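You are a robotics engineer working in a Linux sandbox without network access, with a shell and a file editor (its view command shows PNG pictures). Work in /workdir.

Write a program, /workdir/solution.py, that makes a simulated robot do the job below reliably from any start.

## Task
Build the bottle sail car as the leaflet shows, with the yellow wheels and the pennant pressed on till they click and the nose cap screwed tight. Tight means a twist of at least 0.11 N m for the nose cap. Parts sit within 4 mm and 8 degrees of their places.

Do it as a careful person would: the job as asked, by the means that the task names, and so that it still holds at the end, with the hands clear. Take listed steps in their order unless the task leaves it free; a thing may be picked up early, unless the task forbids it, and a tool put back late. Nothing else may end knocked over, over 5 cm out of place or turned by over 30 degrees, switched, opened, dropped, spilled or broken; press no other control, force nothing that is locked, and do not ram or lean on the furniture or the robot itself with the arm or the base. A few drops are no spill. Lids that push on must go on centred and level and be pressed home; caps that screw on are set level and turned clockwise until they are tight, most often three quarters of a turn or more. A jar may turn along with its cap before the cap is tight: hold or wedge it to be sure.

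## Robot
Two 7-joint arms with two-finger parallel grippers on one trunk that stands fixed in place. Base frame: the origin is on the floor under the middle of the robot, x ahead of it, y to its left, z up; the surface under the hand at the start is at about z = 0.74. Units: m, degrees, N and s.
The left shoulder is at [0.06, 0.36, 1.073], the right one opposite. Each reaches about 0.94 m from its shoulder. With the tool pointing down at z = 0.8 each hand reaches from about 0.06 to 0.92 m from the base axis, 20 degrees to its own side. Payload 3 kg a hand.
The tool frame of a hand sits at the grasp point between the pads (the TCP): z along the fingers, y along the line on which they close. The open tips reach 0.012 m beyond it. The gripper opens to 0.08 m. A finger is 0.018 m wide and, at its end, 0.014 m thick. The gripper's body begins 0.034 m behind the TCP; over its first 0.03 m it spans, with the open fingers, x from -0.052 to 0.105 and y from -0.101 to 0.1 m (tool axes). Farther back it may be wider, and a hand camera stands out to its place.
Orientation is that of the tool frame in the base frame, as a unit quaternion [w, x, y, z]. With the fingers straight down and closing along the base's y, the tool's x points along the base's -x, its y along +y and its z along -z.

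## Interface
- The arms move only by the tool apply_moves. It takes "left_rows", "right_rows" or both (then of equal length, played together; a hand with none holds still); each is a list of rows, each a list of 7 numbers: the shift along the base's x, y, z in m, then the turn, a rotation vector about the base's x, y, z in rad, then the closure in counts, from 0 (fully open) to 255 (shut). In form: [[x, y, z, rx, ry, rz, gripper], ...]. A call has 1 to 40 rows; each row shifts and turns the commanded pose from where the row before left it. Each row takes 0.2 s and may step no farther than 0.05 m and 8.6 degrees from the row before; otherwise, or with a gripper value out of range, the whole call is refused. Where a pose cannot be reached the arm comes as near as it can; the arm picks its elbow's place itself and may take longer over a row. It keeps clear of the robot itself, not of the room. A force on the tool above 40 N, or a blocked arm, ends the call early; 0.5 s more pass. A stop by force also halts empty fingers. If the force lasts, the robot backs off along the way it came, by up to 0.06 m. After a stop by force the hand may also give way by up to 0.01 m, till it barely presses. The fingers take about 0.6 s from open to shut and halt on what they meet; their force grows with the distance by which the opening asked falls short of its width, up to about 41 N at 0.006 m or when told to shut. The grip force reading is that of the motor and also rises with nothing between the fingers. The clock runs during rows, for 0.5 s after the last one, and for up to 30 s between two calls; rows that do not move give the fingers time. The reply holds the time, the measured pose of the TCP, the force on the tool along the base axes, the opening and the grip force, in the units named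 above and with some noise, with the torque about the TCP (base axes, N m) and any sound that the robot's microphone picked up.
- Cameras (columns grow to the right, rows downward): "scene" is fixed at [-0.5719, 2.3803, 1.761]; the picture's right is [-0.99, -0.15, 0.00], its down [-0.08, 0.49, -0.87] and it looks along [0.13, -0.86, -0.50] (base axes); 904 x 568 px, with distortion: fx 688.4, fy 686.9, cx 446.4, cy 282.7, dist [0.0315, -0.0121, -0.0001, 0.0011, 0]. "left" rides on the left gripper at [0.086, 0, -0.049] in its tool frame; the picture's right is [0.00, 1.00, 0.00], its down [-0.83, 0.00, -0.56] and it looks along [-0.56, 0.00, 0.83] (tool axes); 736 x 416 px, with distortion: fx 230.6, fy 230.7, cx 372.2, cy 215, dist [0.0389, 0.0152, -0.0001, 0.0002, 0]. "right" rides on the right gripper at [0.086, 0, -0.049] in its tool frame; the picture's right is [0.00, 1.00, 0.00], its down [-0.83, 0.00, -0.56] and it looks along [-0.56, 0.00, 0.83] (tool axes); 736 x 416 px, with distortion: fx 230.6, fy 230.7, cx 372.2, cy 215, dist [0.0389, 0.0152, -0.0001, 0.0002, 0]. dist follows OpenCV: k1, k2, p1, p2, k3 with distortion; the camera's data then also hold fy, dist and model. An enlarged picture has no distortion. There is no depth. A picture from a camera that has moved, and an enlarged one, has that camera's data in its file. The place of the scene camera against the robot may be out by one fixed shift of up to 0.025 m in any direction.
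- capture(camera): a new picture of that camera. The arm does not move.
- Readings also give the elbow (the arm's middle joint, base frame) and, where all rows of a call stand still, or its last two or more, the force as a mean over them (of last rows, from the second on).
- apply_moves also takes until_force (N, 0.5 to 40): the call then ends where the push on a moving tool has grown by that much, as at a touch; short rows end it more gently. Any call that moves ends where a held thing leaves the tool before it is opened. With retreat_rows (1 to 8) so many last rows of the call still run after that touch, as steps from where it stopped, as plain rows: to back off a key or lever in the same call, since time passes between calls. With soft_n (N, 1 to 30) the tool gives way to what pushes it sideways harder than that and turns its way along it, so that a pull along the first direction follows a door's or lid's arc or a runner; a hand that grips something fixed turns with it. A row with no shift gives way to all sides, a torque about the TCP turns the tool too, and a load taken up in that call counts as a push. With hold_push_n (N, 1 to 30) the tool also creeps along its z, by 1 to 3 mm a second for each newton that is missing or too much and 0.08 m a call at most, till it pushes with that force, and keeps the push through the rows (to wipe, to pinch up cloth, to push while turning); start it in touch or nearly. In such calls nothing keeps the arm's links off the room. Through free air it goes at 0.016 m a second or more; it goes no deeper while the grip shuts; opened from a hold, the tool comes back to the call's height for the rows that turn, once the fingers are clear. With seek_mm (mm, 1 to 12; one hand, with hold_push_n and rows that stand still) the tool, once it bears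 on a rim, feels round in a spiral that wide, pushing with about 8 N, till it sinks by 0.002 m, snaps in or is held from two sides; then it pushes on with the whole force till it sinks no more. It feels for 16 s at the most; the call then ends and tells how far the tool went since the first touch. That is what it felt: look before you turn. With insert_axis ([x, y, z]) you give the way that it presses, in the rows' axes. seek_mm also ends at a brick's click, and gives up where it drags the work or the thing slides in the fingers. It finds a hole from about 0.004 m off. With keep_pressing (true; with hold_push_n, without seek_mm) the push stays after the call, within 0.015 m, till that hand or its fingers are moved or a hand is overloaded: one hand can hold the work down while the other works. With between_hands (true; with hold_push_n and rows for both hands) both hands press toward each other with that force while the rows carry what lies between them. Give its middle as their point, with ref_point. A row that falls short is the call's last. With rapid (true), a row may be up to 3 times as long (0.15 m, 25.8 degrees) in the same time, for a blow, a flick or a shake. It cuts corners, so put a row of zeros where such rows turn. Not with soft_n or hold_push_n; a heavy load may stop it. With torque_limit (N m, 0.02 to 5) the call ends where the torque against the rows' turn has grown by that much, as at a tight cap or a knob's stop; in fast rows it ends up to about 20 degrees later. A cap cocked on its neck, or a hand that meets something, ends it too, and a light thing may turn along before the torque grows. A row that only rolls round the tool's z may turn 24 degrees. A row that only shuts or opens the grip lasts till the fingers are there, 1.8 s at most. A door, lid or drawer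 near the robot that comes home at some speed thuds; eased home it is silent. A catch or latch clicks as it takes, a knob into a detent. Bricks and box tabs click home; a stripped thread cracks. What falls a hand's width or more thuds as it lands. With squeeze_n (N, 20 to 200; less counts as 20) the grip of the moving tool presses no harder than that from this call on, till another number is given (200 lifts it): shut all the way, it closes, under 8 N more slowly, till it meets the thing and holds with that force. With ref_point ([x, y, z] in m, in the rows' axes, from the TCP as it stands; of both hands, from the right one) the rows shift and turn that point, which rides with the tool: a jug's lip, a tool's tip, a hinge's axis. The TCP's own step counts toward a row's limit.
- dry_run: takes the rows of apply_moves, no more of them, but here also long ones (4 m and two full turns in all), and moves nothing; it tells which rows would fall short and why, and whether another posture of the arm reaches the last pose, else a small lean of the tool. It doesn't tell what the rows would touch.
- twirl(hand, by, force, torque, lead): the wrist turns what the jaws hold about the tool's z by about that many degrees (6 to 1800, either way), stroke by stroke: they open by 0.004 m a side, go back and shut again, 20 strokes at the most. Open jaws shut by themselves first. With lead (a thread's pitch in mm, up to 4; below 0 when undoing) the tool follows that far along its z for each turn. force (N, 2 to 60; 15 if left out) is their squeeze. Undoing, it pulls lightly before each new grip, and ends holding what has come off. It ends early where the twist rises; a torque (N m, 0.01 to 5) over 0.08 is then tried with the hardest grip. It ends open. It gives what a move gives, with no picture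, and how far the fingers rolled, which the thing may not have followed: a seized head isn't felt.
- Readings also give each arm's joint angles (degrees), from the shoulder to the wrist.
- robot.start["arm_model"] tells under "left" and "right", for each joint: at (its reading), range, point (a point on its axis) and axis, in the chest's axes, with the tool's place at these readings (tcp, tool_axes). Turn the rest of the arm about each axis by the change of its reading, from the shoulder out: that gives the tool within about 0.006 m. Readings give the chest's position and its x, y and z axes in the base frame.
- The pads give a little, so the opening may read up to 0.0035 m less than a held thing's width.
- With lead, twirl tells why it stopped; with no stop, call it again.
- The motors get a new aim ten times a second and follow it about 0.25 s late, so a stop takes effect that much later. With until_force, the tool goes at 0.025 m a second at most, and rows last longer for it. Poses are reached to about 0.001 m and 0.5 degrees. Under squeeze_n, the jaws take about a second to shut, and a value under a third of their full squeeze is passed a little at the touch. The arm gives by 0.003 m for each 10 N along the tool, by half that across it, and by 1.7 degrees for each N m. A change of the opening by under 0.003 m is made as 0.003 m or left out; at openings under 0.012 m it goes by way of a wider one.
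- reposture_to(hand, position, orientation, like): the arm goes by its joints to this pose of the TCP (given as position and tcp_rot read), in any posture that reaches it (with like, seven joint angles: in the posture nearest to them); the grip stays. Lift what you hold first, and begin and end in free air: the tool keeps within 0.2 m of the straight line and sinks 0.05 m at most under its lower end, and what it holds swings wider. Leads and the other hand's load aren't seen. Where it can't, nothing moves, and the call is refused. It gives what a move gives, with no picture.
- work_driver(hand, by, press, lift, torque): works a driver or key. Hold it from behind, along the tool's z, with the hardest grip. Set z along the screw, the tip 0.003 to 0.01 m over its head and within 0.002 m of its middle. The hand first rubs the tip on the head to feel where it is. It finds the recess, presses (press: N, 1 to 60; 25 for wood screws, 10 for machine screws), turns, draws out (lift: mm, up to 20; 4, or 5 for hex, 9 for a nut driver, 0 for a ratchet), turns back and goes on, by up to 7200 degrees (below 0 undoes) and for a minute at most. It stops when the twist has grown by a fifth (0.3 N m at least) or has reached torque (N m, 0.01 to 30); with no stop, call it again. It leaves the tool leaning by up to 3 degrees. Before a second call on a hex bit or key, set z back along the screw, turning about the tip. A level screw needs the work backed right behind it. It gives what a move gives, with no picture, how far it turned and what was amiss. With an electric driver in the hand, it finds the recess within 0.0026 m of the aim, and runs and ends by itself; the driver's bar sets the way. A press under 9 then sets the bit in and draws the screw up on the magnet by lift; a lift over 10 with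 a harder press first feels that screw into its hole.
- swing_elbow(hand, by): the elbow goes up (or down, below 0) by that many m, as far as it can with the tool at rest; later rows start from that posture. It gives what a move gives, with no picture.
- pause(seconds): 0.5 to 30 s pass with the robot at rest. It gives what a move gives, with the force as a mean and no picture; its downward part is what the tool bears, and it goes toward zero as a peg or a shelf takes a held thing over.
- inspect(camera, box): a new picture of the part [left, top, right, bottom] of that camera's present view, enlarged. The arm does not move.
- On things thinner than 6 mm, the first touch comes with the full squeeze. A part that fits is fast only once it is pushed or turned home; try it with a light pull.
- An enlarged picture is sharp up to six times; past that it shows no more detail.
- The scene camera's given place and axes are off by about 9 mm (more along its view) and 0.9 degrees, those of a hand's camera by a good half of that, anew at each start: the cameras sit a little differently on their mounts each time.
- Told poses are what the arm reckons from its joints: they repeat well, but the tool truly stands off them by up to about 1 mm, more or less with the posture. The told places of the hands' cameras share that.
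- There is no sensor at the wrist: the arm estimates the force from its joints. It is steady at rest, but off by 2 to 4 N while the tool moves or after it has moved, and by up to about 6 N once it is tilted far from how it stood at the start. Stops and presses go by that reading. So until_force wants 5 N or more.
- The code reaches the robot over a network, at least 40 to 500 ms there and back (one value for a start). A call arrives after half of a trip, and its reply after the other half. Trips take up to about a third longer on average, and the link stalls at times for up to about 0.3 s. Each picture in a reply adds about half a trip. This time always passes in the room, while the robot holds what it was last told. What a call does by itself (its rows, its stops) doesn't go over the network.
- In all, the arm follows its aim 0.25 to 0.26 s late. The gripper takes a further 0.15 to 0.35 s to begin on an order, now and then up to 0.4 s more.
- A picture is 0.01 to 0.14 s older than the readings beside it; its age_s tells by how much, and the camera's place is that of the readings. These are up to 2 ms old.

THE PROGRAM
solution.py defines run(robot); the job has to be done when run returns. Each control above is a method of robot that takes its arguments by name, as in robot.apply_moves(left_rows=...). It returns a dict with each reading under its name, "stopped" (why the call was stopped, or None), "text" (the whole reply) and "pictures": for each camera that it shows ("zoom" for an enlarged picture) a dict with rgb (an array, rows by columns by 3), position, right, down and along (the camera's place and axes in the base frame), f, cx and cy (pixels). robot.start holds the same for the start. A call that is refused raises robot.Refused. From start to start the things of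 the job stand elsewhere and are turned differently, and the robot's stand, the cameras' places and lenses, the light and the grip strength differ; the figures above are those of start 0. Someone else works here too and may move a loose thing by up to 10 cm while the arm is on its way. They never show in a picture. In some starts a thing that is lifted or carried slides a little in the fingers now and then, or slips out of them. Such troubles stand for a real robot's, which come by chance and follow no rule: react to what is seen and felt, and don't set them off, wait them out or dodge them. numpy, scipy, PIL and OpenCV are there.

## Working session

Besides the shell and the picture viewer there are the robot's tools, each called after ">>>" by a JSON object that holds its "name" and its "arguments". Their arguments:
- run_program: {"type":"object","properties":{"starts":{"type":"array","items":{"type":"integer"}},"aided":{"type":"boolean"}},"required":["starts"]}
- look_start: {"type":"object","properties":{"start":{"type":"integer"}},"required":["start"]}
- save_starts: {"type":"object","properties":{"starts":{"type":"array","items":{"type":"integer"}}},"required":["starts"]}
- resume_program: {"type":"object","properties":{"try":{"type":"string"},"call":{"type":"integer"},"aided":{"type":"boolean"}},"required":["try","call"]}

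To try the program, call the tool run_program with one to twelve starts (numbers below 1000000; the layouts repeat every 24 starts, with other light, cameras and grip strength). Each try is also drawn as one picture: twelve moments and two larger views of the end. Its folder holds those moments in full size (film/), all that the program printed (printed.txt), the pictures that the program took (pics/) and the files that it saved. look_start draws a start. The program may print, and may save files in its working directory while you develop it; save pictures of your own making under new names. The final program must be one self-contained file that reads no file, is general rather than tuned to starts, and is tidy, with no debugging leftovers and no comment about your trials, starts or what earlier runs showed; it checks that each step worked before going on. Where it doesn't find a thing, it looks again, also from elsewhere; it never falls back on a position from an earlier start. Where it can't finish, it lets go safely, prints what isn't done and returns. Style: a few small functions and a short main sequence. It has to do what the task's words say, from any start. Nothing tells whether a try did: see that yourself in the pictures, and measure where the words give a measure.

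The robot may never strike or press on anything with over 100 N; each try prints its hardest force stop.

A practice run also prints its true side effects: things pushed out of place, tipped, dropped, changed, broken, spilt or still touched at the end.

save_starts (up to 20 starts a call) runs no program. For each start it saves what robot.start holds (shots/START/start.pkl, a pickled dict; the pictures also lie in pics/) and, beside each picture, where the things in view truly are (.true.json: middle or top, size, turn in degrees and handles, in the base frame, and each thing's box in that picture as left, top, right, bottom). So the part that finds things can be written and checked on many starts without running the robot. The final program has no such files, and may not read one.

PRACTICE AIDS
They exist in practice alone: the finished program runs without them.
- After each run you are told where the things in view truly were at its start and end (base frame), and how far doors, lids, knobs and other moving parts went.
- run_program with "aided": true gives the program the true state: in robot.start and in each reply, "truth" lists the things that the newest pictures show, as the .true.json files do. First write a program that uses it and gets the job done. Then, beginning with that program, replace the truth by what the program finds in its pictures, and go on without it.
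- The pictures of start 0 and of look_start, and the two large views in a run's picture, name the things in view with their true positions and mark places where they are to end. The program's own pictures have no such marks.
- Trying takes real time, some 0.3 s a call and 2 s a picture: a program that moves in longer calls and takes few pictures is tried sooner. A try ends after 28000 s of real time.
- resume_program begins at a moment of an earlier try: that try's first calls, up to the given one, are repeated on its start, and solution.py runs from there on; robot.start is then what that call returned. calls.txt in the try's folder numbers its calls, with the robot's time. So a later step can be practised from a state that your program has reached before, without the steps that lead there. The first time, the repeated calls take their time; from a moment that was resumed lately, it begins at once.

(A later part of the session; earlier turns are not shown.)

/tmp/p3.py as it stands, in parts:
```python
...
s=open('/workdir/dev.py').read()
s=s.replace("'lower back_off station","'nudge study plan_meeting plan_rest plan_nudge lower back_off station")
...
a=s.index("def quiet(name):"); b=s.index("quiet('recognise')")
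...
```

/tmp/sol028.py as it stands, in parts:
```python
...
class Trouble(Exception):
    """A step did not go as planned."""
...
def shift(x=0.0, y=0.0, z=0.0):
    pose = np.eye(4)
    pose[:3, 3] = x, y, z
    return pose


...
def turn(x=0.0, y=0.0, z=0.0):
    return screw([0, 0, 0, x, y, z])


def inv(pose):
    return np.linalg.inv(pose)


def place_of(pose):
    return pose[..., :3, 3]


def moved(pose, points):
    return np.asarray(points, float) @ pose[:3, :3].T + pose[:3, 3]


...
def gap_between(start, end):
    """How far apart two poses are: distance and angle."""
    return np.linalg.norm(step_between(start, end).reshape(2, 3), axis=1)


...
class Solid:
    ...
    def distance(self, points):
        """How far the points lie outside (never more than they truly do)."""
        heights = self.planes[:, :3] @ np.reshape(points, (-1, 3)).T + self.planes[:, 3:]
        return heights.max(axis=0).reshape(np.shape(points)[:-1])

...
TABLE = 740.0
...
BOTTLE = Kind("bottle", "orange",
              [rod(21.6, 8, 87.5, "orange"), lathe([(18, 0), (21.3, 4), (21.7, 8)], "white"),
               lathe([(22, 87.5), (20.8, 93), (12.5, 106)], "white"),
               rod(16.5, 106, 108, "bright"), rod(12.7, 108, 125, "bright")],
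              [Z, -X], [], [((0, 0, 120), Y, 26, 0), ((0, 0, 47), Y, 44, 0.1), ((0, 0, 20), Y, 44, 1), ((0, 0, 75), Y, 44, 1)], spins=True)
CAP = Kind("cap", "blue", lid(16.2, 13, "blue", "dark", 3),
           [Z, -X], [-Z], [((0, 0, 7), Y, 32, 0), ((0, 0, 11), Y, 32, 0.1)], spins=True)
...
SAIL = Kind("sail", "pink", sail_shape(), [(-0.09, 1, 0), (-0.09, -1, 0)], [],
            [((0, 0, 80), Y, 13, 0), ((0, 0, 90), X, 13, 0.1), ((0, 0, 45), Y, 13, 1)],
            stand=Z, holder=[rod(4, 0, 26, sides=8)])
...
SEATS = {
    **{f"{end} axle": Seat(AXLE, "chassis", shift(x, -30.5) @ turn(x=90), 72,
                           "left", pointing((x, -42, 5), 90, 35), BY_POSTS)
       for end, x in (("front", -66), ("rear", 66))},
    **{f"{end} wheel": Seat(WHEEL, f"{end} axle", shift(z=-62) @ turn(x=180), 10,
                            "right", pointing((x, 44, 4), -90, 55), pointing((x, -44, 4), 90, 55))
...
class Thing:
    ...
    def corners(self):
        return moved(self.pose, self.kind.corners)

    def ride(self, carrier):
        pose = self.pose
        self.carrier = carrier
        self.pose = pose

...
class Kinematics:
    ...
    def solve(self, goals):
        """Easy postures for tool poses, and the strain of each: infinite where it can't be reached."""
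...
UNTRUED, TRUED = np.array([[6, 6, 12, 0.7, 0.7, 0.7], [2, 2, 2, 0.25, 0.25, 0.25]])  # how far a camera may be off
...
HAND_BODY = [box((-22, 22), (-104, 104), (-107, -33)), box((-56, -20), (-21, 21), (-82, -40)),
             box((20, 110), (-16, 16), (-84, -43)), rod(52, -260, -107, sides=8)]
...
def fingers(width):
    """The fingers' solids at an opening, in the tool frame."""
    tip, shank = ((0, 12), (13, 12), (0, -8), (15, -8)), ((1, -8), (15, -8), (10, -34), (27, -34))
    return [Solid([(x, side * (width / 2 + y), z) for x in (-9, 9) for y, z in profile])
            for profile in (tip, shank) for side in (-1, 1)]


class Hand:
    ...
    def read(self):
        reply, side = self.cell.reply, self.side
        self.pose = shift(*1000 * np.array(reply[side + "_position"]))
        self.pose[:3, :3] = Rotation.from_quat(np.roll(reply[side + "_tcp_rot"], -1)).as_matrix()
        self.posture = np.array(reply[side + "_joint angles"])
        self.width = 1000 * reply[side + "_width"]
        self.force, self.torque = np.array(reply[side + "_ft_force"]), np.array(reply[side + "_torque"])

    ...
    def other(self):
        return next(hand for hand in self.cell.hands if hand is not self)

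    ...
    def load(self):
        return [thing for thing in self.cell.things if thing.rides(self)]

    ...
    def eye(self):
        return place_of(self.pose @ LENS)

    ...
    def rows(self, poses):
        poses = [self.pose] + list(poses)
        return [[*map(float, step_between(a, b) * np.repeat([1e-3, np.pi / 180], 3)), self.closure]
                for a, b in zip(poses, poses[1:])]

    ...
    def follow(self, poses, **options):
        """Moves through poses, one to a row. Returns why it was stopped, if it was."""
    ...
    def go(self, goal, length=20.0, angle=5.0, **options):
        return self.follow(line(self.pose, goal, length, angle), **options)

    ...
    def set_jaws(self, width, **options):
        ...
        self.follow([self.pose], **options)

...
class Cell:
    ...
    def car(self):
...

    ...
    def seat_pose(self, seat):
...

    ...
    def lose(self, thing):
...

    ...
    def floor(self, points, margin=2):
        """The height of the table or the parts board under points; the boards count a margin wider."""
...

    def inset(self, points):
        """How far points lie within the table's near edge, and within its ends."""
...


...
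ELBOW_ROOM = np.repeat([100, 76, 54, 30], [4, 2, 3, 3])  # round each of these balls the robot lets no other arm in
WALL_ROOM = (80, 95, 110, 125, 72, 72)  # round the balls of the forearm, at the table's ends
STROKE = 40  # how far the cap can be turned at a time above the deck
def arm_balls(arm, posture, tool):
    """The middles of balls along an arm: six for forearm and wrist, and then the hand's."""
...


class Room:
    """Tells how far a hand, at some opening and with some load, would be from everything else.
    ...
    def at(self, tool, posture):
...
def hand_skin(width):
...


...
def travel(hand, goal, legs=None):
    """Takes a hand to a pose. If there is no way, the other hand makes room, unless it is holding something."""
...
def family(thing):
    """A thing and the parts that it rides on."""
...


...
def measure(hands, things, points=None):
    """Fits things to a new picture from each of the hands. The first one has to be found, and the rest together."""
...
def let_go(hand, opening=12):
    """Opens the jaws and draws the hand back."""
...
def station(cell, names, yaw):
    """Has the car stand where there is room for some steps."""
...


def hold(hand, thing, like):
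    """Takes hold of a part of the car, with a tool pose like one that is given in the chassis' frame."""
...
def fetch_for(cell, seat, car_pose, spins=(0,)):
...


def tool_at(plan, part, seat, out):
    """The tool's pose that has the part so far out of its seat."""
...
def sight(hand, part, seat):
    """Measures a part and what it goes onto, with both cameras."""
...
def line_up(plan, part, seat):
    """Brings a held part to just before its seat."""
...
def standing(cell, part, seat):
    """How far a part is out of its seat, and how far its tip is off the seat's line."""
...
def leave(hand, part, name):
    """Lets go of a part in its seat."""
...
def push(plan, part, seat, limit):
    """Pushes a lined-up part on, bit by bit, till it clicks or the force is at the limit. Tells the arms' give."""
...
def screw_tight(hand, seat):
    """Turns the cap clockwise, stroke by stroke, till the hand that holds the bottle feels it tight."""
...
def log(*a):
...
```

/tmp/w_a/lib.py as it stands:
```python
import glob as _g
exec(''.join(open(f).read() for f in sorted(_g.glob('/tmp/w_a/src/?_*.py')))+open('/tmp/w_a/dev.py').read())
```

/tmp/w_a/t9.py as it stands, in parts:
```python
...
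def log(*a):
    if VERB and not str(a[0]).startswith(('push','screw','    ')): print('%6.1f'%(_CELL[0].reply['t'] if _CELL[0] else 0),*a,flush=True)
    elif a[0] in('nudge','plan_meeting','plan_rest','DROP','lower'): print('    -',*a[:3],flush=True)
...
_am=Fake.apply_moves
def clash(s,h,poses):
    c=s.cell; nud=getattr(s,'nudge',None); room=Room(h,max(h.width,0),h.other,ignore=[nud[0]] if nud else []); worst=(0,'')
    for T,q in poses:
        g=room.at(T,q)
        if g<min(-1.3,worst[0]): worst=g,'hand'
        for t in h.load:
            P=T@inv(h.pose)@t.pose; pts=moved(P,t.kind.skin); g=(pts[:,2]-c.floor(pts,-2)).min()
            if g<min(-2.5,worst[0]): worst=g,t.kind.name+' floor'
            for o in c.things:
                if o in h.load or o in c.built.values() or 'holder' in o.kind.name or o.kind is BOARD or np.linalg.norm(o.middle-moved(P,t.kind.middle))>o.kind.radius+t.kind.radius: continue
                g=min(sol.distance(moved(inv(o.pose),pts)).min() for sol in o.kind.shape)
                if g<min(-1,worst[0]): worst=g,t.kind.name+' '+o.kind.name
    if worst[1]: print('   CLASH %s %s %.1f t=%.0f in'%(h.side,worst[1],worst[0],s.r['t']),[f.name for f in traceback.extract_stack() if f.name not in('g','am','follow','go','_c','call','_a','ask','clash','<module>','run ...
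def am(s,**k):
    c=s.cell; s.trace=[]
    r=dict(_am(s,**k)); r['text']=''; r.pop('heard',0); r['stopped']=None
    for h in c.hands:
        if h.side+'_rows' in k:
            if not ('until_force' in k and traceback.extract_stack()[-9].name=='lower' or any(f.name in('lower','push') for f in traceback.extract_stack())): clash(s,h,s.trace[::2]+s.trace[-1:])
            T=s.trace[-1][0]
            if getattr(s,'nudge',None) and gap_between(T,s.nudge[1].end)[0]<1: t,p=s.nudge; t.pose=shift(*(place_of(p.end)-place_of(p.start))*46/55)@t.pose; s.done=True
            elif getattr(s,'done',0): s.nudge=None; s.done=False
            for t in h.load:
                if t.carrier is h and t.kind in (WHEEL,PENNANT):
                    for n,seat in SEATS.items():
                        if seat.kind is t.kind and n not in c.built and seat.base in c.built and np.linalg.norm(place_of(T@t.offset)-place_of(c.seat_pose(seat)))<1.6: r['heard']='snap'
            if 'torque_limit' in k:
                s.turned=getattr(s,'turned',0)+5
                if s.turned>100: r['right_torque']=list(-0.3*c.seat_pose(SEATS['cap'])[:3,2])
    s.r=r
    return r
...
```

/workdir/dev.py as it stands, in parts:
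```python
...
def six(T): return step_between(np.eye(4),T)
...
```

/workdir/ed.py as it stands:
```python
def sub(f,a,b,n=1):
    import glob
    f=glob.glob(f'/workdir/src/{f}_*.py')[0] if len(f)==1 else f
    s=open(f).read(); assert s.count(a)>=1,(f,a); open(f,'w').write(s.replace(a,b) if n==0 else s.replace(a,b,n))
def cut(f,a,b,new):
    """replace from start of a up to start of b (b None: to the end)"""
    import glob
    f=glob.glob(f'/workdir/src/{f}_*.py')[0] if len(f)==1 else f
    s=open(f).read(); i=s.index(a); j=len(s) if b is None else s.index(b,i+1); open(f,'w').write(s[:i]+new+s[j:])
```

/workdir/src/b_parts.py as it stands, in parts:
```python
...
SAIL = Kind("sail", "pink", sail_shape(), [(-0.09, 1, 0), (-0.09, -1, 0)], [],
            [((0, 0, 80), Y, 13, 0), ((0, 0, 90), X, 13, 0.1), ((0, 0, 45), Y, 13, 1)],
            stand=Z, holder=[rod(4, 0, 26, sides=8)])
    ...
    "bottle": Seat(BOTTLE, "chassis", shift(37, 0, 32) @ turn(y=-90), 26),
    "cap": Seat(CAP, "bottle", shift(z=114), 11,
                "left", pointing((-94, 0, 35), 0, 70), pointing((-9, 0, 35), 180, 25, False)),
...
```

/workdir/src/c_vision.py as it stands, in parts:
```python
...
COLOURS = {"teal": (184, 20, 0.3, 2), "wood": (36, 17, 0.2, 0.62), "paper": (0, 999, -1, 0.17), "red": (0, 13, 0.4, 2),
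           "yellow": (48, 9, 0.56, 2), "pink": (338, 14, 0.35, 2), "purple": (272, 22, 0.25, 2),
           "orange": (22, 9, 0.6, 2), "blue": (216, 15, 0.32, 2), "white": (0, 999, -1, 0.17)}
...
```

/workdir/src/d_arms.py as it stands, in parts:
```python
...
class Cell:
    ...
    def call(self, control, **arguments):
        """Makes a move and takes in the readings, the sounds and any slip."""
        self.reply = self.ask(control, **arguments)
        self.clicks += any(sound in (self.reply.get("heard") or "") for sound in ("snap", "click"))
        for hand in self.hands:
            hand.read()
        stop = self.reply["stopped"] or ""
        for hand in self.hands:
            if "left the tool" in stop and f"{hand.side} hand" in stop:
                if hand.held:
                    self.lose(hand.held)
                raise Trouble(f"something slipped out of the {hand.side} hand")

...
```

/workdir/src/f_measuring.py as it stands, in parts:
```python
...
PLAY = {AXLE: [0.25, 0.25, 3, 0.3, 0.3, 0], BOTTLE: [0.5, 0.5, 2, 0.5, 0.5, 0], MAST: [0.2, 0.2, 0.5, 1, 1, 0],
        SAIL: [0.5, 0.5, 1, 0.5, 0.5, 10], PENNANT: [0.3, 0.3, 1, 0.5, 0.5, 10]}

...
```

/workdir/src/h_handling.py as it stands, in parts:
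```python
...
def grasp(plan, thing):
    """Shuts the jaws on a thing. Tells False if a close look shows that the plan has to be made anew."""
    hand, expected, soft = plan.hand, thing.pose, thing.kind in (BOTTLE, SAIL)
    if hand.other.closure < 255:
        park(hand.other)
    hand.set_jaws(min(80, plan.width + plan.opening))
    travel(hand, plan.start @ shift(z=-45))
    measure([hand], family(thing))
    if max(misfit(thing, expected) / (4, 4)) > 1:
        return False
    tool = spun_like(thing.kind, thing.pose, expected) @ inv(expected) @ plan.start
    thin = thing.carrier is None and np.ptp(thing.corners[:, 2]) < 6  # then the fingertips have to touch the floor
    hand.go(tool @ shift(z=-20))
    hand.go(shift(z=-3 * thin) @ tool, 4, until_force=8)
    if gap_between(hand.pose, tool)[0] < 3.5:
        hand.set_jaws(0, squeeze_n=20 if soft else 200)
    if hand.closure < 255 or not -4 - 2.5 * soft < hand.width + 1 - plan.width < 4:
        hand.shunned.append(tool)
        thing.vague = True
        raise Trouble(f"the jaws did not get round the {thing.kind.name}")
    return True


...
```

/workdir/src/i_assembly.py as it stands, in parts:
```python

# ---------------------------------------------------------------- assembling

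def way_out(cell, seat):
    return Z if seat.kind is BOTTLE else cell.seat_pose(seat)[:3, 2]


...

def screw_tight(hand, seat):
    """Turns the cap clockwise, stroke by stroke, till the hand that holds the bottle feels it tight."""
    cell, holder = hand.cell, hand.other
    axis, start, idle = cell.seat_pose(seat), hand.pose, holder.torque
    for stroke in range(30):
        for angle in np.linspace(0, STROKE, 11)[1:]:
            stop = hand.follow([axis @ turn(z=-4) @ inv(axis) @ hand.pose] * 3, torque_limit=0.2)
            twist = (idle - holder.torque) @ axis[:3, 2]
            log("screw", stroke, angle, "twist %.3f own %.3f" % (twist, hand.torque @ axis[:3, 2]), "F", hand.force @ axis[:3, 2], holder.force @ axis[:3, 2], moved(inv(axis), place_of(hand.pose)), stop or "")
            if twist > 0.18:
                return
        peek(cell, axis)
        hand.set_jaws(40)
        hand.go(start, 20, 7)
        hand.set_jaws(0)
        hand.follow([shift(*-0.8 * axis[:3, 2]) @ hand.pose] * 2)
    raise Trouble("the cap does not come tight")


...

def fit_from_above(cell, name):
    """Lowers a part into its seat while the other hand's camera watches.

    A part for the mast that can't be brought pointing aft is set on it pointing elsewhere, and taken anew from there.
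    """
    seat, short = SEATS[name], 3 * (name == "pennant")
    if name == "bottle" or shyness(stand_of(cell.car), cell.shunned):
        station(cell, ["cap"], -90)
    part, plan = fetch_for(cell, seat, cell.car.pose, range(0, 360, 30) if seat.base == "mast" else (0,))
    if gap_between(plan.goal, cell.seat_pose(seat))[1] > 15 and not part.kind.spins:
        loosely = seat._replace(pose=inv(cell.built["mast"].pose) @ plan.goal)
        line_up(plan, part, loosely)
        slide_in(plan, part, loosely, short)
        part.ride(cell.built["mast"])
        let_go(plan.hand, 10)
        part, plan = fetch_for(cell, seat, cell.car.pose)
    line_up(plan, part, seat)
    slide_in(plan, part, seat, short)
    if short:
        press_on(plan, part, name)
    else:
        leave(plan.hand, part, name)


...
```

View /tmp/v.jpg

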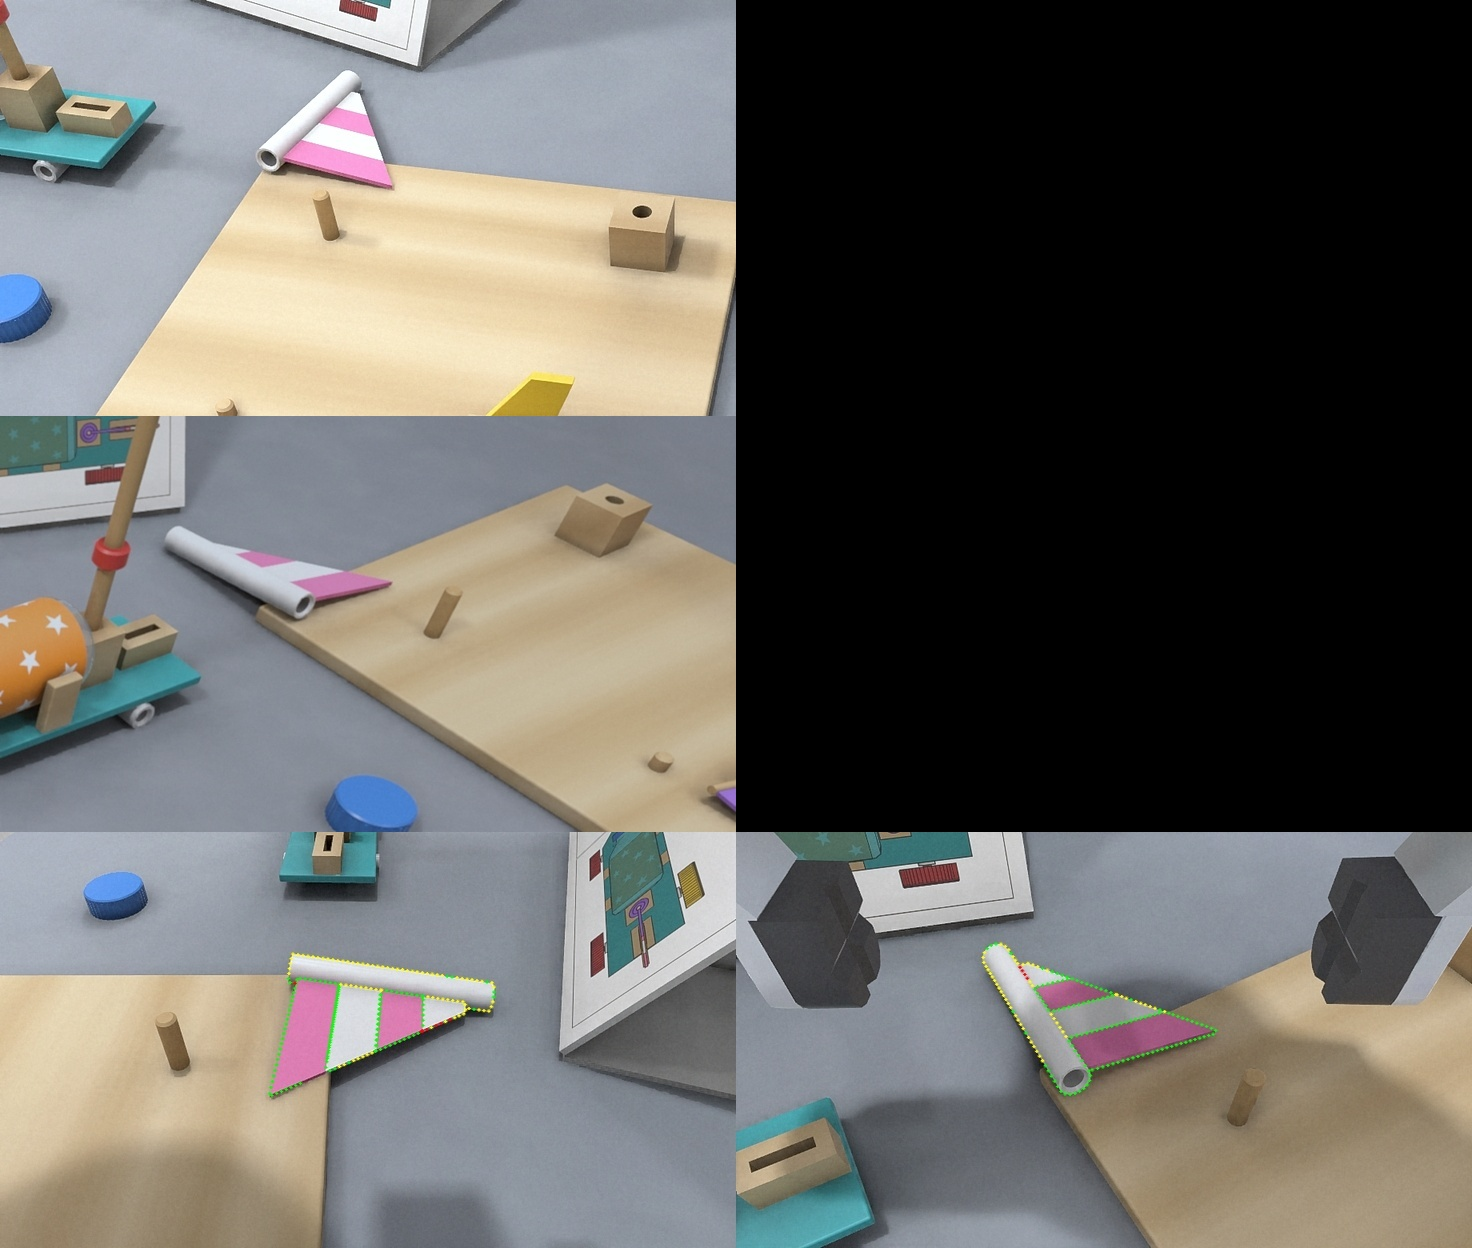

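```bash
cd /workdir; cat trec.py; cat lib.py | head -30; python - <<'E'
import cv2,numpy as np,glob,re
# hue stats from the saved (gain-corrected, gamma .85) fit images
for name,lo,hi in (('sail',305,355),):
  for r in sorted(glob.glob('runs/02[4-8]*')):
    try: L=open(r+'/log.txt').read()
    except: continue
    ns=re.findall(r'fit#(\d+) \S+ '+name,L)+re.findall(r'recognise#(\d+) pink',L)
    out=[]
    for n in ns[::max(1,len(ns)//7)]:
        im=cv2.imread(f'{r}/fit{int(n):03d}.jpg')
        if im is None: continue
        rgb=((im[:,:736,::-1]/255.)**(1/.85)).astype(np.float32); h,s,v=cv2.split(cv2.cvtColor(rgb,cv2.COLOR_RGB2HSV)); m=(h>lo)&(h<hi)&(s>.3)&(v>.15)
        m=cv2.erode(m.astype(np.uint8),np.ones((3,3)))>0
        if m.sum()>60: out.append('%d/%.2f/%.2f'%(np.median(h[m]),np.median(s[m]),np.median(v[m])))
    if out: print(r[5:],*out)
E
```

```text
# trec.py run [n...] : replays recognise calls, prints old and new
import sys,re
from replay import *
run=sys.argv[1]; old={int(m[1]):m[2] for m in re.finditer(r'recognise#(\d+) (.*)',open(f'runs/{run}/log.txt').read())}
class H:
    def __init__(s,v,play): s.v=v; s.play=play
    def sees(s,p): return s.v is not None
    def view(s,*a): return s.v
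ims=[]
for n in (list(map(int,sys.argv[2:])) or sorted(old)):
    d=pickle.load(open(f'runs/{run}/rec{n:03d}.pkl','rb'))
    V=[View(picture(run,v),inv(v['told'])@v['camera'],v['gains'],[(Solid(c),p) for c,p in v['blockers']]) for v in d['views']]
    cell=Cell.__new__(Cell); cell.things=[Thing(kind_of(k),p) for k,p in d['things']]; cell.built={}; cell.table,cell.table_half=d['table']
    own=d.get('own',1); cell.hands=[H(V[own] if len(V)>own else None,d['play'])]
    t=time.time(); r=recognise(cell,[Thing(KINDS[k],np.eye(4)) for k in d['cand']],d['place'],V[:own],cell.hands[0])
    print(n,'old',re.sub(r'array|\s+',' ',old[n].split('->')[1])[:95],'\n    new',r and (r.kind.name,r.middle.round().tolist(),r.pose[2,:3].round(2).tolist(),round(heading(r.pose[:3,0])),'vague'*bool(r.vague)),'%.1fs'%(time.time()-t),flush=True)
    if r: print('    STAT',run[-3:],n,r.kind.name,r.middle.round().tolist(),*['%.2f/%.2f'%(m.hits(r.kind.colour).mean(),m.hits().mean()) for m in (Match(v,r,1,[b for t in cell.things+[r]+holder_of(cell,r) for b in t.bodies()]) for v in V) if len(m.offsets)],'vague'*bool(r.vague))
    ims+=[draw(v,[r] if r else [],cell.things) for v in (V+V)[:2]]
if len(sys.argv)>2: out(ims)
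import glob as _g
exec(''.join(open(f).read() for f in sorted(_g.glob('/workdir/src/?_*.py')))+open('/workdir/dev.py').read())
024_start78 330/0.47/0.54 333/0.46/0.51 334/0.49/0.54
024_start80 327/0.44/0.91 338/0.48/0.51
026_start125 332/0.49/0.51 328/0.51/0.49 329/0.50/0.52 329/0.51/0.54 329/0.50/0.53 328/0.51/0.52
026_start126 330/0.49/0.57 330/0.48/0.57 330/0.49/0.57 331/0.47/0.57 329/0.47/0.59 334/0.48/0.59
026_start128 334/0.47/0.58
027_start125 329/0.48/0.54 328/0.49/0.53 332/0.50/0.55 332/0.48/0.46 331/0.50/0.57 338/0.54/0.59
028_start125 330/0.48/0.57 330/0.51/0.54 331/0.48/0.53 338/0.54/0.57
028_start128 323/0.36/0.30 328/0.50/0.71 332/0.48/0.57 332/0.48/0.54 332/0.47/0.53 332/0.48/0.56 324/0.47/0.73 325/0.46/0.95[ WARN:0@0.018] global loadsave.cpp:275 findDecoder imread_('runs/024_start73/fit016.jpg'): can't open/read file: check file path/integrity
[ WARN:0@0.386] global loadsave.cpp:275 findDecoder imread_('runs/024_start78/fit016.jpg'): can't open/read file: check file path/integrity
[ WARN:0@0.573] global loadsave.cpp:275 findDecoder imread_('runs/024_start80/fit016.jpg'): can't open/read file: check file path/integrity
[ WARN:0@0.573] global loadsave.cpp:275 findDecoder imread_('runs/024_start80/fit059.jpg'): can't open/read file: check file path/integrity
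[ WARN:0@0.574] global loadsave.cpp:275 findDecoder imread_('runs/025_start101/fit016.jpg'): can't open/read file: check file path/integrity
[ WARN:0@0.575] global loadsave.cpp:275 findDecoder imread_('runs/025_start102/fit016.jpg'): can't open/read file: check file path/integrity
[ WARN:0@0.575] global loadsave.cpp:275 findDecoder imread_('runs/025_start104/fit016.jpg'): can't open/read file: check file path/integrity
[ WARN:0@0.717] global loadsave.cpp:275 findDecoder imread_('runs/026_start125/fit022.jpg'): can't open/read file: check file path/integrity
[ WARN:0@0.833] global loadsave.cpp:275 findDecoder imread_('runs/026_start126/fit016.jpg'): can't open/read file: check file path/integrity
[ WARN:0@0.953] global loadsave.cpp:275 findDecoder imread_('runs/026_start128/fit016.jpg'): can't open/read file: check file path/integrity
[ WARN:0@1.037] global loadsave.cpp:275 findDecoder imread_('runs/027_start125/fit027.jpg'): can't open/read file: check file path/integrity
[ WARN:0@1.037] global loadsave.cpp:275 findDecoder imread_('runs/027_start125/fit029.jpg'): can't open/read file: check file path/integrity
```

```bash
cd /workdir; cat > /tmp/hues.py <<'E'
import cv2,numpy as np,glob,re,os
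for name,col,lo,hi,smin in (('axle','red',-20,14,.45),('mast','red',-20,14,.45),('yellow wheel','yellow',40,70,.5),('fin','yellow',40,70,.5),('pennant','purple',245,305,.2),('cap','blue',195,245,.35),('bottle','orange',10,36,.62),('chassis','teal',155,205,.3)):
  out=[]
  for r in sorted(glob.glob('runs/02[1-8]*')):
    try: L=open(r+'/log.txt').read()
    except: continue
    ns=re.findall(r'fit#(\d+) \S+ '+name,L)
    for n in ns[::max(1,len(ns)//4)]:
        f=f'{r}/fit{int(n):03d}.jpg'
        if not os.path.exists(f): continue
        im=cv2.imread(f); rgb=((im[:,:736,::-1]/255.)**(1/.85)).astype(np.float32); h,s,v=cv2.split(cv2.cvtColor(rgb,cv2.COLOR_RGB2HSV))
        if lo<0: h=(h+180)%360-180
        m=cv2.erode(((h>lo)&(h<hi)&(s>smin)&(v>.12)).astype(np.uint8),np.ones((5,5)))>0
        if m.sum()>150: out.append([*np.percentile(h[m],[10,90]),*np.percentile(s[m],[10,90])])
  o=np.array(out); print(name,len(o),'hue',np.percentile(o[:,0],[0,10]).round(),np.percentile(o[:,1],[90,100]).round(),'sat',np.percentile(o[:,2],[0,10]).round(2),np.percentile(o[:,3],[90,100]).round(2))
E
python /tmp/hues.py
```

```text
axle 49 hue [-5. -4.] [4. 8.] sat [0.5  0.52] [0.75 0.79]
mast 50 hue [-19. -17.] [5. 6.] sat [0.51 0.54] [0.75 0.78]
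yellow wheel 41 hue [42. 43.] [51. 55.] sat [0.52 0.57] [0.82 0.85]
fin 48 hue [43. 44.] [50. 51.] sat [0.64 0.65] [0.86 0.87]
pennant 38 hue [260. 261.] [269. 275.] sat [0.37 0.41] [0.58 0.59]
cap 36 hue [215. 216.] [223. 224.] sat [0.44 0.47] [0.76 0.8 ]
bottle 84 hue [23. 24.] [29. 29.] sat [0.64 0.7 ] [0.84 0.85]
chassis 90 hue [180. 183.] [189. 190.] sat [0.38 0.47] [0.68 0.71]
```

```bash
cd /workdir; grep -n "closure" src/*.py dev.py fake.py t9.py tw.py | cut -c1-170; cat fake.py | head -70
```

```text
src/d_arms.py:93:        self.closure, self.gains, self.way_back, self.shunned = 0, np.ones(3), None, []
src/d_arms.py:127:        return [[*map(float, step_between(a, b) * np.repeat([1e-3, np.pi / 180], 3)), self.closure]
src/d_arms.py:156:        self.closure = int(np.clip(round(255 * (1 - width / 80)), 0, 255))
src/e_planning.py:112:    if not legs and other.closure < 255 and (away := route(other, lookout_pose(other))):
src/h_handling.py:8:    if hand.other.closure < 255:
src/h_handling.py:21:    if hand.closure < 255 or not -4 - 2.5 * soft < hand.width + 1 - plan.width < 4:
src/j_main.py:23:    elif hand.closure:
src/j_main.py:29:    for hand in sorted(cell.hands, key=lambda hand: hand.closure < 255 or hand.held in (None, cell.car)):
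dev.py:102:    d=dict(things=[(t.kind.name,t.offset,idx(t.carrier),{k:v for k,v in t.__dict__.items() if k not in ('kind','offset','carrier')}) for t in cell.things],repl
dev.py:113:    for h,(c,m,g) in zip(cell.hands,d['hands']): h.closure,h.mount,h.gains=c,m,g
# kinematic stand-in for the robot (dev only)
exec(open('/workdir/lib.py').read())
import truths
class Fake:
    class Refused(Exception): pass
    def __init__(s,n):
        s.start=pickle.load(open(f'/workdir/shots/{n}/start.pkl','rb')); s.r={k:v for k,v in s.start.items() if k!='arm_model'}; s.cell=None; s.calls=0
    def dry_run(s,**k): return dict(text='')
    def swing_elbow(s,hand,by):
        h=getattr(s.cell,hand); s.swings=getattr(s,'swings',0)+1; s.r=dict(s.r); s.r['t']+=2; q=h.arm.solve(h.pose)[0][0]
        if abs(q[6]-h.posture[6])>170: print('   fake: swing flips j7',q,h.posture)
        s.r[hand+'_joint angles']=list(q); return s.r
    def apply_moves(s,**k):
        s.calls+=1
        for h in s.cell.hands:
            rows=k.get(h.side+'_rows')
            if not rows: continue
            T,q=h.pose,h.posture; assert len(rows)<=40
            for r in rows:
                assert np.linalg.norm(r[:3])<=.05 and np.linalg.norm(r[3:6])<=np.radians(8.6),r
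                T=stepped(T,np.array(r[:6])/np.repeat([1e-3,np.pi/180],3))
                q=list(h.arm.track(q,[T]*2))[-1]; st=[np.inf if np.minimum(q-h.arm.low,h.arm.high-q).min()<3 else 0]
                if np.isinf(st[0]) and not getattr(s,'warned',0): print('   fake: near limit',h.side,q,'t',round(s.r['t']))
                s.warned=np.isinf(st[0]); s.trace.append((T,q))
            s.r=dict(s.r); s.r['t']+=0.2*len(rows)+0.8
            s.r[h.side+'_position']=list(place_of(T)/1000); s.r[h.side+'_tcp_rot']=list(np.roll(Rotation.from_matrix(T[:3,:3]).as_quat(),1)); s.r[h.side+'_joint angles']=list(q)
            w=80*(1-rows[-1][6]/255); s.r[h.side+'_width']=(max(w,getattr(h,'expect',0)) if rows[-1][6]==255 else w)/1000
        return s.r
```

```bash
cd /workdir; cat > /tmp/rel.py <<'E'
import sys,re; sys.path.insert(0,'/tmp'); from tq import *
for r,n in (('028_start125',np.array((-.243,.97,0))),('028_start126',np.array((0.03,1,0)))):
    D=[d for d in load(r) if d[0]=='left']; ts=[float(l.split()[0]) for l in open(f'runs/{r}/log.txt') if ' stroke ' in l]
    o=[]
    for t in ts:
        i=[k for k,d in enumerate(D) if abs(d[1]-t)<.06][0]; a,b=D[i],D[i+1]
        o.append(((a[5]-b[5])@n,-(a[7]-b[7])@n))
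    o=np.array(o); print(o.T.round(2),'\n',o.mean(1).round(2))
E
python /tmp/rel.py
```

```text
[[-0.01 -0.01 -0.03  0.09  0.   -0.03  0.02  0.   -0.02 -0.    0.02  0.09  0.01 -0.02  0.04  0.09 -0.   -0.08]
 [ 0.22  0.01 -0.13 -0.01  0.04 -0.05  0.01  0.04  0.11  0.01 -0.02  0.06  0.01  0.11 -0.15  0.08  0.01 -0.07]] 
 [ 0.1  -0.   -0.08  0.04  0.02 -0.04  0.01  0.02  0.05  0.   -0.    0.08  0.01  0.04 -0.05  0.08  0.   -0.07]
[[-0.07  0.02  0.   -0.02 -0.03]
 [-0.04 -0.16  0.06 -0.02 -0.01]] 
 [-0.06 -0.07  0.03 -0.02 -0.02]
```

```bash
cd /workdir; python - <<'E'
from ed import *
sub('c','"pink": (338, 14, 0.35, 2)','"pink": (329, 17, 0.33, 2)')
sub('b','((0, 0, 90), X, 13, 0.1)','((0, 0, 90.6), X, 13, 0.1)')
sub('b','''shift(z=114), 11,''','''shift(z=115.3), 10,''')
sub('d','''self.closure, self.gains, self.way_back, self.shunned = 0, np.ones(3), None, []
        self.mount, self.play = np.eye(4), UNTRUED''','''self.closure, self.gripping, self.way_back, self.shunned = 0, False, None, []
        self.gains, self.mount, self.play = np.ones(3), np.eye(4), UNTRUED''')
sub('d','''        self.closure = int(np.clip(round(255 * (1 - width / 80)), 0, 255))
        self.follow([self.pose], **options)
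''','''        self.closure, self.gripping = int(np.clip(round(255 * (1 - width / 80)), 0, 255)), False
        self.follow([self.pose], **options)

    def pinch(self, kind, width):
        """Shuts the jaws, gently on parts that would squash. Tells whether they met something of about that width."""
        self.set_jaws(11.6 * (kind is SAIL), squeeze_n=20 if kind is BOTTLE else 200)
        self.gripping = True
        return 0.55 * width < self.width + 1 < width + 4
''')
sub('d','''            if "left the tool" in stop and f"{hand.side} hand" in stop:
                if hand.held:
                    self.lose(hand.held)
                raise''','''            if hand.held and "left the tool" in stop and f"{hand.side} hand" in stop:
                self.lose(hand.held)
                raise''')
sub('e','other.closure < 255 and','not other.gripping and')
sub('h','hand, expected, soft = plan.hand, thing.pose, thing.kind in (BOTTLE, SAIL)','hand, expected = plan.hand, thing.pose')
sub('h','if hand.other.closure < 255:','if not hand.other.gripping:')
cut('h','    if gap_between(hand.pose, tool)[0] < 3.5:','        hand.shunned.append(tool)','''    if gap_between(hand.pose, tool)[0] > 3.5 or not hand.pinch(thing.kind, plan.width):
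''')
sub('j','hand.closure < 255 or hand.held','not hand.gripping or hand.held')
sub('f','SAIL: [0.5, 0.5, 1, 0.5, 0.5, 10]','CAP: [0.4, 0.4, 3, 1, 1, 0], SAIL: [0.5, 0.5, 1, 0.5, 0.5, 10]')
cut('i','def screw_tight','def fit_from_above','''def screw_tight(hand, cap, seat):
    """Turns the cap clockwise till three strokes running have ended tight. Tells whether they did.

    The twist of a stroke is what the two hands feel go when the jaws open.
    """
    holder, axis, start, twists = hand.other, hand.cell.seat_pose(seat), hand.pose, []
    while True:
        stop = hand.follow([axis @ shift(z=-0.6) @ turn(z=-angle) @ inv(axis) @ hand.pose
                            for angle in range(0, STROKE + 1, 5)], torque_limit=0.4)
        strain = hand.torque - holder.torque
        hand.set_jaws(40)
        twists.append(0.4 if "torque" in (stop or "") else (strain - hand.torque + holder.torque) @ axis[:3, 2] / 2)
        log("stroke", len(twists), "%.2f" % twists[-1], stop or "")
        hand.go(shift(*-min(0.3 * len(twists), 4.5) * axis[:3, 2]) @ start, 20, 7)
        tight = len(twists) > 3 and min(twists[-3:]) > TIGHT
        if tight or len(twists) == 32:
            return tight
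        if not hand.pinch(CAP, 32):
            hand.cell.lose(cap)
            raise Trouble("the cap has come off")


def fit_cap(cell, name):
    """The right hand holds the bottle while the left one screws the cap on."""
    seat, hand, bottle = SEATS[name], cell.left, cell.built["bottle"]
    station(cell, [name], -90)
    cap, plan = fetch_for(cell, seat, cell.car.pose)
    travel(hand, tool_at(plan, cap, seat, 60))
    hold(cell.right, bottle, seat.hold)
    axis = cell.seat_pose(seat)
    plan = plan._replace(end=axis @ turn(z=STROKE / 2) @ inv(axis) @ plan.end)
    line_up(plan, cap, seat)
    hand.follow([tool_at(plan, cap, seat, seat.stroke + 2)] * 3)
    push(plan, cap, seat, 4)
    sight(hand, cap, seat)
    log("cap stands", standing(cell, cap, seat))
    if standing(cell, cap, seat)[0] > 7.5:
        raise Trouble("the cap does not go over the neck")
    cap.ride(bottle)
    tight = screw_tight(hand, cap, seat)
    cap.offset = shift(z=1) @ seat.pose
    measure([hand], family(cap))
    log("cap ends", standing(cell, cap, seat), six(cap.offset))
    if standing(cell, cap, seat)[0] > 2.8:
        hand.pinch(CAP, 32)
        cap.ride(hand)
        raise Trouble("the cap does not screw down")
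    if not tight:
        print("The cap is screwed down, but it may not be tight.")
    leave(hand, cap, name)
    let_go(cell.right)


''')
sub('i','# ---------------------------------------------------------------- assembling\n','# ---------------------------------------------------------------- assembling\n\nTIGHT = 0.11  # the twist of a tight cap, in N m\n\n')
sub('fake.py',"(max(w,getattr(h,'expect',0)) if rows[-1][6]==255 else w)","(max(w,getattr(h,'expect',0)) if rows[-1][6] in (255,218) else w)")
sub('t9.py',"if s.turned>100: r['right_torque']=list(-0.3*c.seat_pose(SEATS['cap'])[:3,2])","if s.turned>10: r['stopped']='torque'")
sub('t9.py',"('push','screw','    ')","('push','screw','    ','stroke')")
sub('dev.py',"h.closure,h.mount,h.gains=c,m,g","h.closure,h.mount,h.gains=c,m,g; h.gripping=c==255")
E
grep -h CLASH /tmp/w_a/out/{0,1,4,5,10,16,18}.txt | cut -c1-170; cat /tmp/w_a/out/3.txt /tmp/w_a/out/7.txt | cut -c1-170; grep -h -v -E "CLASH|^==|built" /tmp/w_a/out/*.txt | cut -c1-60 | sed -E 's/[-0-9. ]+/ /g' | sort | uniq -c
```

```text
   CLASH left hand -3.5 t=391 in ['take', 'take', 'grasp', 'grasp']
   CLASH left cap floor -4.0 t=393 in ['fetch_for', 'fetch', 'take', 'take']
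   CLASH left hand -7.1 t=279 in ['<genexpr>', 'fit_wheel']
   CLASH left hand -9.1 t=302 in ['<genexpr>', 'fit_wheel']
   CLASH left hand -9.1 t=303 in ['<genexpr>', 'fit_wheel', 'let_go', 'set_jaws']
   CLASH left hand -4.6 t=304 in ['<genexpr>', 'fit_wheel', 'let_go']
   CLASH left hand -7.1 t=208 in ['<genexpr>', 'fit_wheel']
   CLASH left hand -9.1 t=230 in ['<genexpr>', 'fit_wheel']
   CLASH left hand -9.1 t=231 in ['<genexpr>', 'fit_wheel', 'let_go', 'set_jaws']
   CLASH left hand -4.6 t=233 in ['<genexpr>', 'fit_wheel', 'let_go']
   CLASH left hand -34.8 t=4 in ['<genexpr>', 'survey', 'park', 'travel']
   CLASH left hand -1.9 t=599 in ['<genexpr>', 'fit_cap', 'screw_tight']
   CLASH left hand -1.9 t=600 in ['<genexpr>', 'fit_cap', 'screw_tight', 'set_jaws']
   CLASH left hand -1.4 t=601 in ['<genexpr>', 'fit_cap', 'screw_tight']
   CLASH left hand -1.9 t=618 in ['<genexpr>', 'fit_cap', 'screw_tight']
   CLASH left hand -1.9 t=619 in ['<genexpr>', 'fit_cap', 'screw_tight', 'set_jaws']
   CLASH left hand -1.4 t=621 in ['<genexpr>', 'fit_cap', 'screw_tight']
   CLASH left cap floor -4.0 t=438 in ['fetch', 'prepare', 'take', 'take']
   CLASH left hand -3.6 t=118 in ['<genexpr>', 'fit_axles', 'slide_in']
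   CLASH left hand -3.6 t=119 in ['fit_axles', 'leave', 'let_go', 'set_jaws']
   CLASH left hand -7.1 t=240 in ['<genexpr>', 'fit_wheel']
   CLASH left hand -9.1 t=263 in ['<genexpr>', 'fit_wheel']
   CLASH left hand -9.1 t=264 in ['<genexpr>', 'fit_wheel', 'let_go', 'set_jaws']
   CLASH left hand -4.6 t=265 in ['<genexpr>', 'fit_wheel', 'let_go']
   CLASH left hand -1.8 t=533 in ['<genexpr>', 'fit_cap', 'screw_tight']
   CLASH left hand -1.8 t=534 in ['<genexpr>', 'fit_cap', 'screw_tight', 'set_jaws']
   CLASH left hand -1.4 t=536 in ['<genexpr>', 'fit_cap', 'screw_tight']
   CLASH left hand -1.8 t=553 in ['<genexpr>', 'fit_cap', 'screw_tight']
   CLASH left hand -1.8 t=554 in ['<genexpr>', 'fit_cap', 'screw_tight', 'set_jaws']
   CLASH left hand -1.4 t=555 in ['<genexpr>', 'fit_cap', 'screw_tight']
== layout 3
the right hand did not arrive: there is no clear way; backing off
    - plan_rest  yellow wheel
    - lower left
the right hand did not arrive: there is no clear way; backing off
    - plan_rest  yellow wheel
    - lower left
the right hand did not arrive: there is no clear way; backing off
    - plan_rest  yellow wheel
    - lower left
    - nudge  pennant
The sail car is built.
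   built 10 sim 1075 s, calls 442, cpu 128 s swings 5
== layout 7
    - nudge  cap
    - nudge TROUBLE the cap can't be reached
the cap can't be reached; backing off
The sail car is built.
   built 10 sim 856 s, calls 345, cpu 152 s swings 3
      7  fake: near limit left [ 
      2  fake: near limit right [ 
      3  lower left
      1  nudge TROUBLE the cap can't be reached
      1  nudge cap
      3  nudge pennant
      9  plan_rest cap
      3  plan_rest yellow wheel
      1 the cap can't be reached; backing off
     10 the left hand did not arrive: there is no clear way; backing
      4 the right hand did not arrive: there is no clear way; backin
```

```bash
cd /workdir; cat >> t9.py <<'E'
E
python - <<'E'
from ed import *
sub('t9.py',"def clash(s,h,poses):","""def why(room,tool,posture):
    h=room.hand; cell=h.cell; corners,balls=moved(tool,room.corners),arm_balls(h.arm,posture,tool); arm=balls[:6]
    d=np.linalg.norm(balls[:,None]-room.balls,axis=2)-ELBOW_ROOM[:,None]-ELBOW_ROOM
    t=dict(floor=(corners[:,2]-cell.floor(corners)).min(),armfloor=arm[:,2].min()-TABLE-62,wall=cell.inset(corners)[1].min()-10,armwall=(cell.inset(arm)[1]-WALL_ROOM).min(),armthing=room.tree.query(arm)[0].min()-62)
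    t['balls%s'%(tuple(map(int,np.unravel_index(d.argmin(),d.shape))),)]=d.min()
    sol=fingers(round(h.width))+HAND_BODY
    for o in cell.things:
        if o not in h.load: p=moved(inv(tool),o.skin); g=[s.distance(p).min() for s in sol]; t[o.kind.name+'/%d'%np.argmin(g)]=min(g)
    p=moved(inv(tool)@h.other.pose,hand_skin(round(h.other.width))); t['otherhand']=min(s.distance(p).min() for s in sol)
    return ' '.join('%s %.0f'%kv for kv in sorted(t.items(),key=lambda kv:kv[1])[:2])+' |all %.0f'%room.at(tool,posture)
_tr=travel
def travel(hand,goal,legs=None):
    try: return _tr(hand,goal,legs)
    except Trouble as e:
        room=Room(hand,hand.width,hand.other,hand.load); q,st=hand.arm.solve(goal)
        print('   NOWAY',[f.name for f in traceback.extract_stack() if f.name not in('g','<module>','run','persist','fill','<genexpr>')][-4:-1],'from',place_of(hand.pose).round(),why(room,hand.pose,hand.posture),'to',place_of(goal).round(),why(room,goal,q[0]),'strain',st,hand.posture.round(),q[0].round(),flush=True); raise
def clash(s,h,poses):""")
sub('t9.py',"worst=g,'hand'","worst=g,why(room,T,q)")
E
export OMP_NUM_THREADS=1; (timeout 280 python t9.py 1 5 > /tmp/o1.txt 2>&1 &) ; timeout 290 python t9.py 3 0 > /tmp/o2.txt 2>&1; cat /tmp/o1.txt /tmp/o2.txt | cut -c1-330 | awk '!(/screw_tight/ && n++>2)'
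```

```text
== layout 1
   CLASH left floor -7 parts board/7 32 |all -7 -7.1 t=279 in ['<genexpr>', 'fit_wheel']
   CLASH left floor -9 parts board/7 31 |all -9 -9.1 t=302 in ['<genexpr>', 'fit_wheel']
   CLASH left floor -9 axle/1 -1 |all -9 -9.1 t=303 in ['<genexpr>', 'fit_wheel', 'let_go', 'set_jaws']
   CLASH left floor -5 chassis/0 5 |all -5 -4.6 t=304 in ['<genexpr>', 'fit_wheel', 'let_go']
The sail car is built.
   built 10 sim 813 s, calls 323, cpu 88 s swings 1
== layout 5
   CLASH left wall -35 armwall 29 |all -35 -34.8 t=4 in ['survey', 'park', 'travel', 'travel']
   NOWAY ['fit_cap'] from [899. 513. 799.] floor 40 yellow wheel holder/6 64 |all 30 to [701. 211. 795.] axle holder/5 -3 floor 16 |all -3 strain [0.1] [-8. 73. -5. 47.  3. 40.  4.] [-19.  62.  23.  80.  46.  76.  45.]
the left hand did not arrive: there is no clear way; backing off
    - plan_rest  cap
   NOWAY ['fit_cap'] from [827. 510. 798.] floor 39 yellow wheel holder/4 73 |all 30 to [701. 211. 795.] axle holder/5 -3 floor 16 |all -3 strain [0.1] [-14.  55.   3.  82.   5.  24. -16.] [-19.  62.  23.  80.  46.  76.  45.]
the left hand did not arrive: there is no clear way; backing off
    - plan_rest  cap
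   NOWAY ['fit_cap'] from [827. 510. 798.] floor 40 yellow wheel holder/4 73 |all 30 to [701. 211. 795.] axle holder/5 -3 floor 16 |all -3 strain [0.1] [-13.  55.   3.  82.   5.  24. -16.] [-19.  62.  23.  80.  46.  76.  45.]
the left hand did not arrive: there is no clear way; backing off
    - plan_rest  cap
   CLASH left chassis/0 -2 bottle/1 4 |all -2 -2.3 t=586 in ['<genexpr>', 'fit_cap', 'screw_tight']
   CLASH left chassis/0 -2 bottle/1 4 |all -2 -2.3 t=587 in ['fit_cap', 'screw_tight', 'pinch', 'set_jaws']
   CLASH left chassis/0 -2 bottle/1 4 |all -2 -2.3 t=593 in ['<genexpr>', 'fit_cap', 'screw_tight']
   CLASH left chassis/0 -2 bottle/1 4 |all -2 -2.0 t=614 in ['fit_cap', 'leave', 'let_go', 'set_jaws']
The sail car is built.
   built 10 sim 846 s, calls 352, cpu 69 s swings 1
== layout 3
   NOWAY ['fit_wheel', 'line_up'] from [594. -52. 782.] pennant/5 15 floor 17 |all 15 to [594. -42. 762.] floor -3 pennant/5 10 |all -3 strain [0.1] [ -5.  43.  29. 114.  70.  30.  42.] [-13.  51.  40. 113.  60.  22.  45.]
the right hand did not arrive: there is no clear way; backing off
    - plan_rest  yellow wheel
    - lower left
   NOWAY ['fit_wheel', 'line_up'] from [594. -47. 786.] floor 17 pennant/5 18 |all 17 to [594. -37. 766.] floor -3 pennant/5 13 |all -3 strain [0.1] [-15.  48.  41. 115.  58.  23.  48.] [-12.  51.  39. 113.  60.  22.  46.]
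the right hand did not arrive: there is no clear way; backing off
    - plan_rest  yellow wheel
    - lower left
   NOWAY ['fit_wheel', 'line_up'] from [595. -46. 788.] floor 14 pennant/5 20 |all 14 to [595. -36. 768.] floor -6 pennant/5 13 |all -6 strain [0.1] [ -5.  45.  28. 109.  55.  40.  65.] [ -6.  49.  30. 108.  53.  38.  66.]
the right hand did not arrive: there is no clear way; backing off
    - plan_rest  yellow wheel
    - lower left
    - nudge  pennant
The sail car is built.
   built 10 sim 1066 s, calls 431, cpu 99 s swings 5
== layout 0
   CLASH left floor -3 parts board/0 1 |all -3 -3.5 t=391 in ['take', 'take', 'grasp', 'grasp']
   CLASH left cap floor -4.0 t=393 in ['fetch_for', 'fetch', 'take', 'take']
   NOWAY ['fit_cap', 'line_up'] from [681. 273. 789.] floor 1 parts board/5 5 |all 1 to [671. 239. 789.] floor -3 parts board/5 6 |all -3 strain [0.1] [-27.  61.  25.  84.  41.  78.  43.] [-20.  62.  20.  80.  42.  84.  63.]
the left hand did not arrive: there is no clear way; backing off
    - plan_rest  cap
   NOWAY ['make_room', 'move', 'put'] from [785. 225. 799.] floor 40 bottle/6 41 |all 30 to [725. 615. 789.] wall 11 armwall 21 |all 11 strain [0.] [ 6. 54.  6. 77. -6. 50. 74.] [ -22.   50.    1.   85.   -1.   45. -155.]
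the left hand did not arrive: there is no clear way; backing off
    - plan_rest  cap
The sail car is built.
   built 10 sim 829 s, calls 340, cpu 85 s swings 3
```

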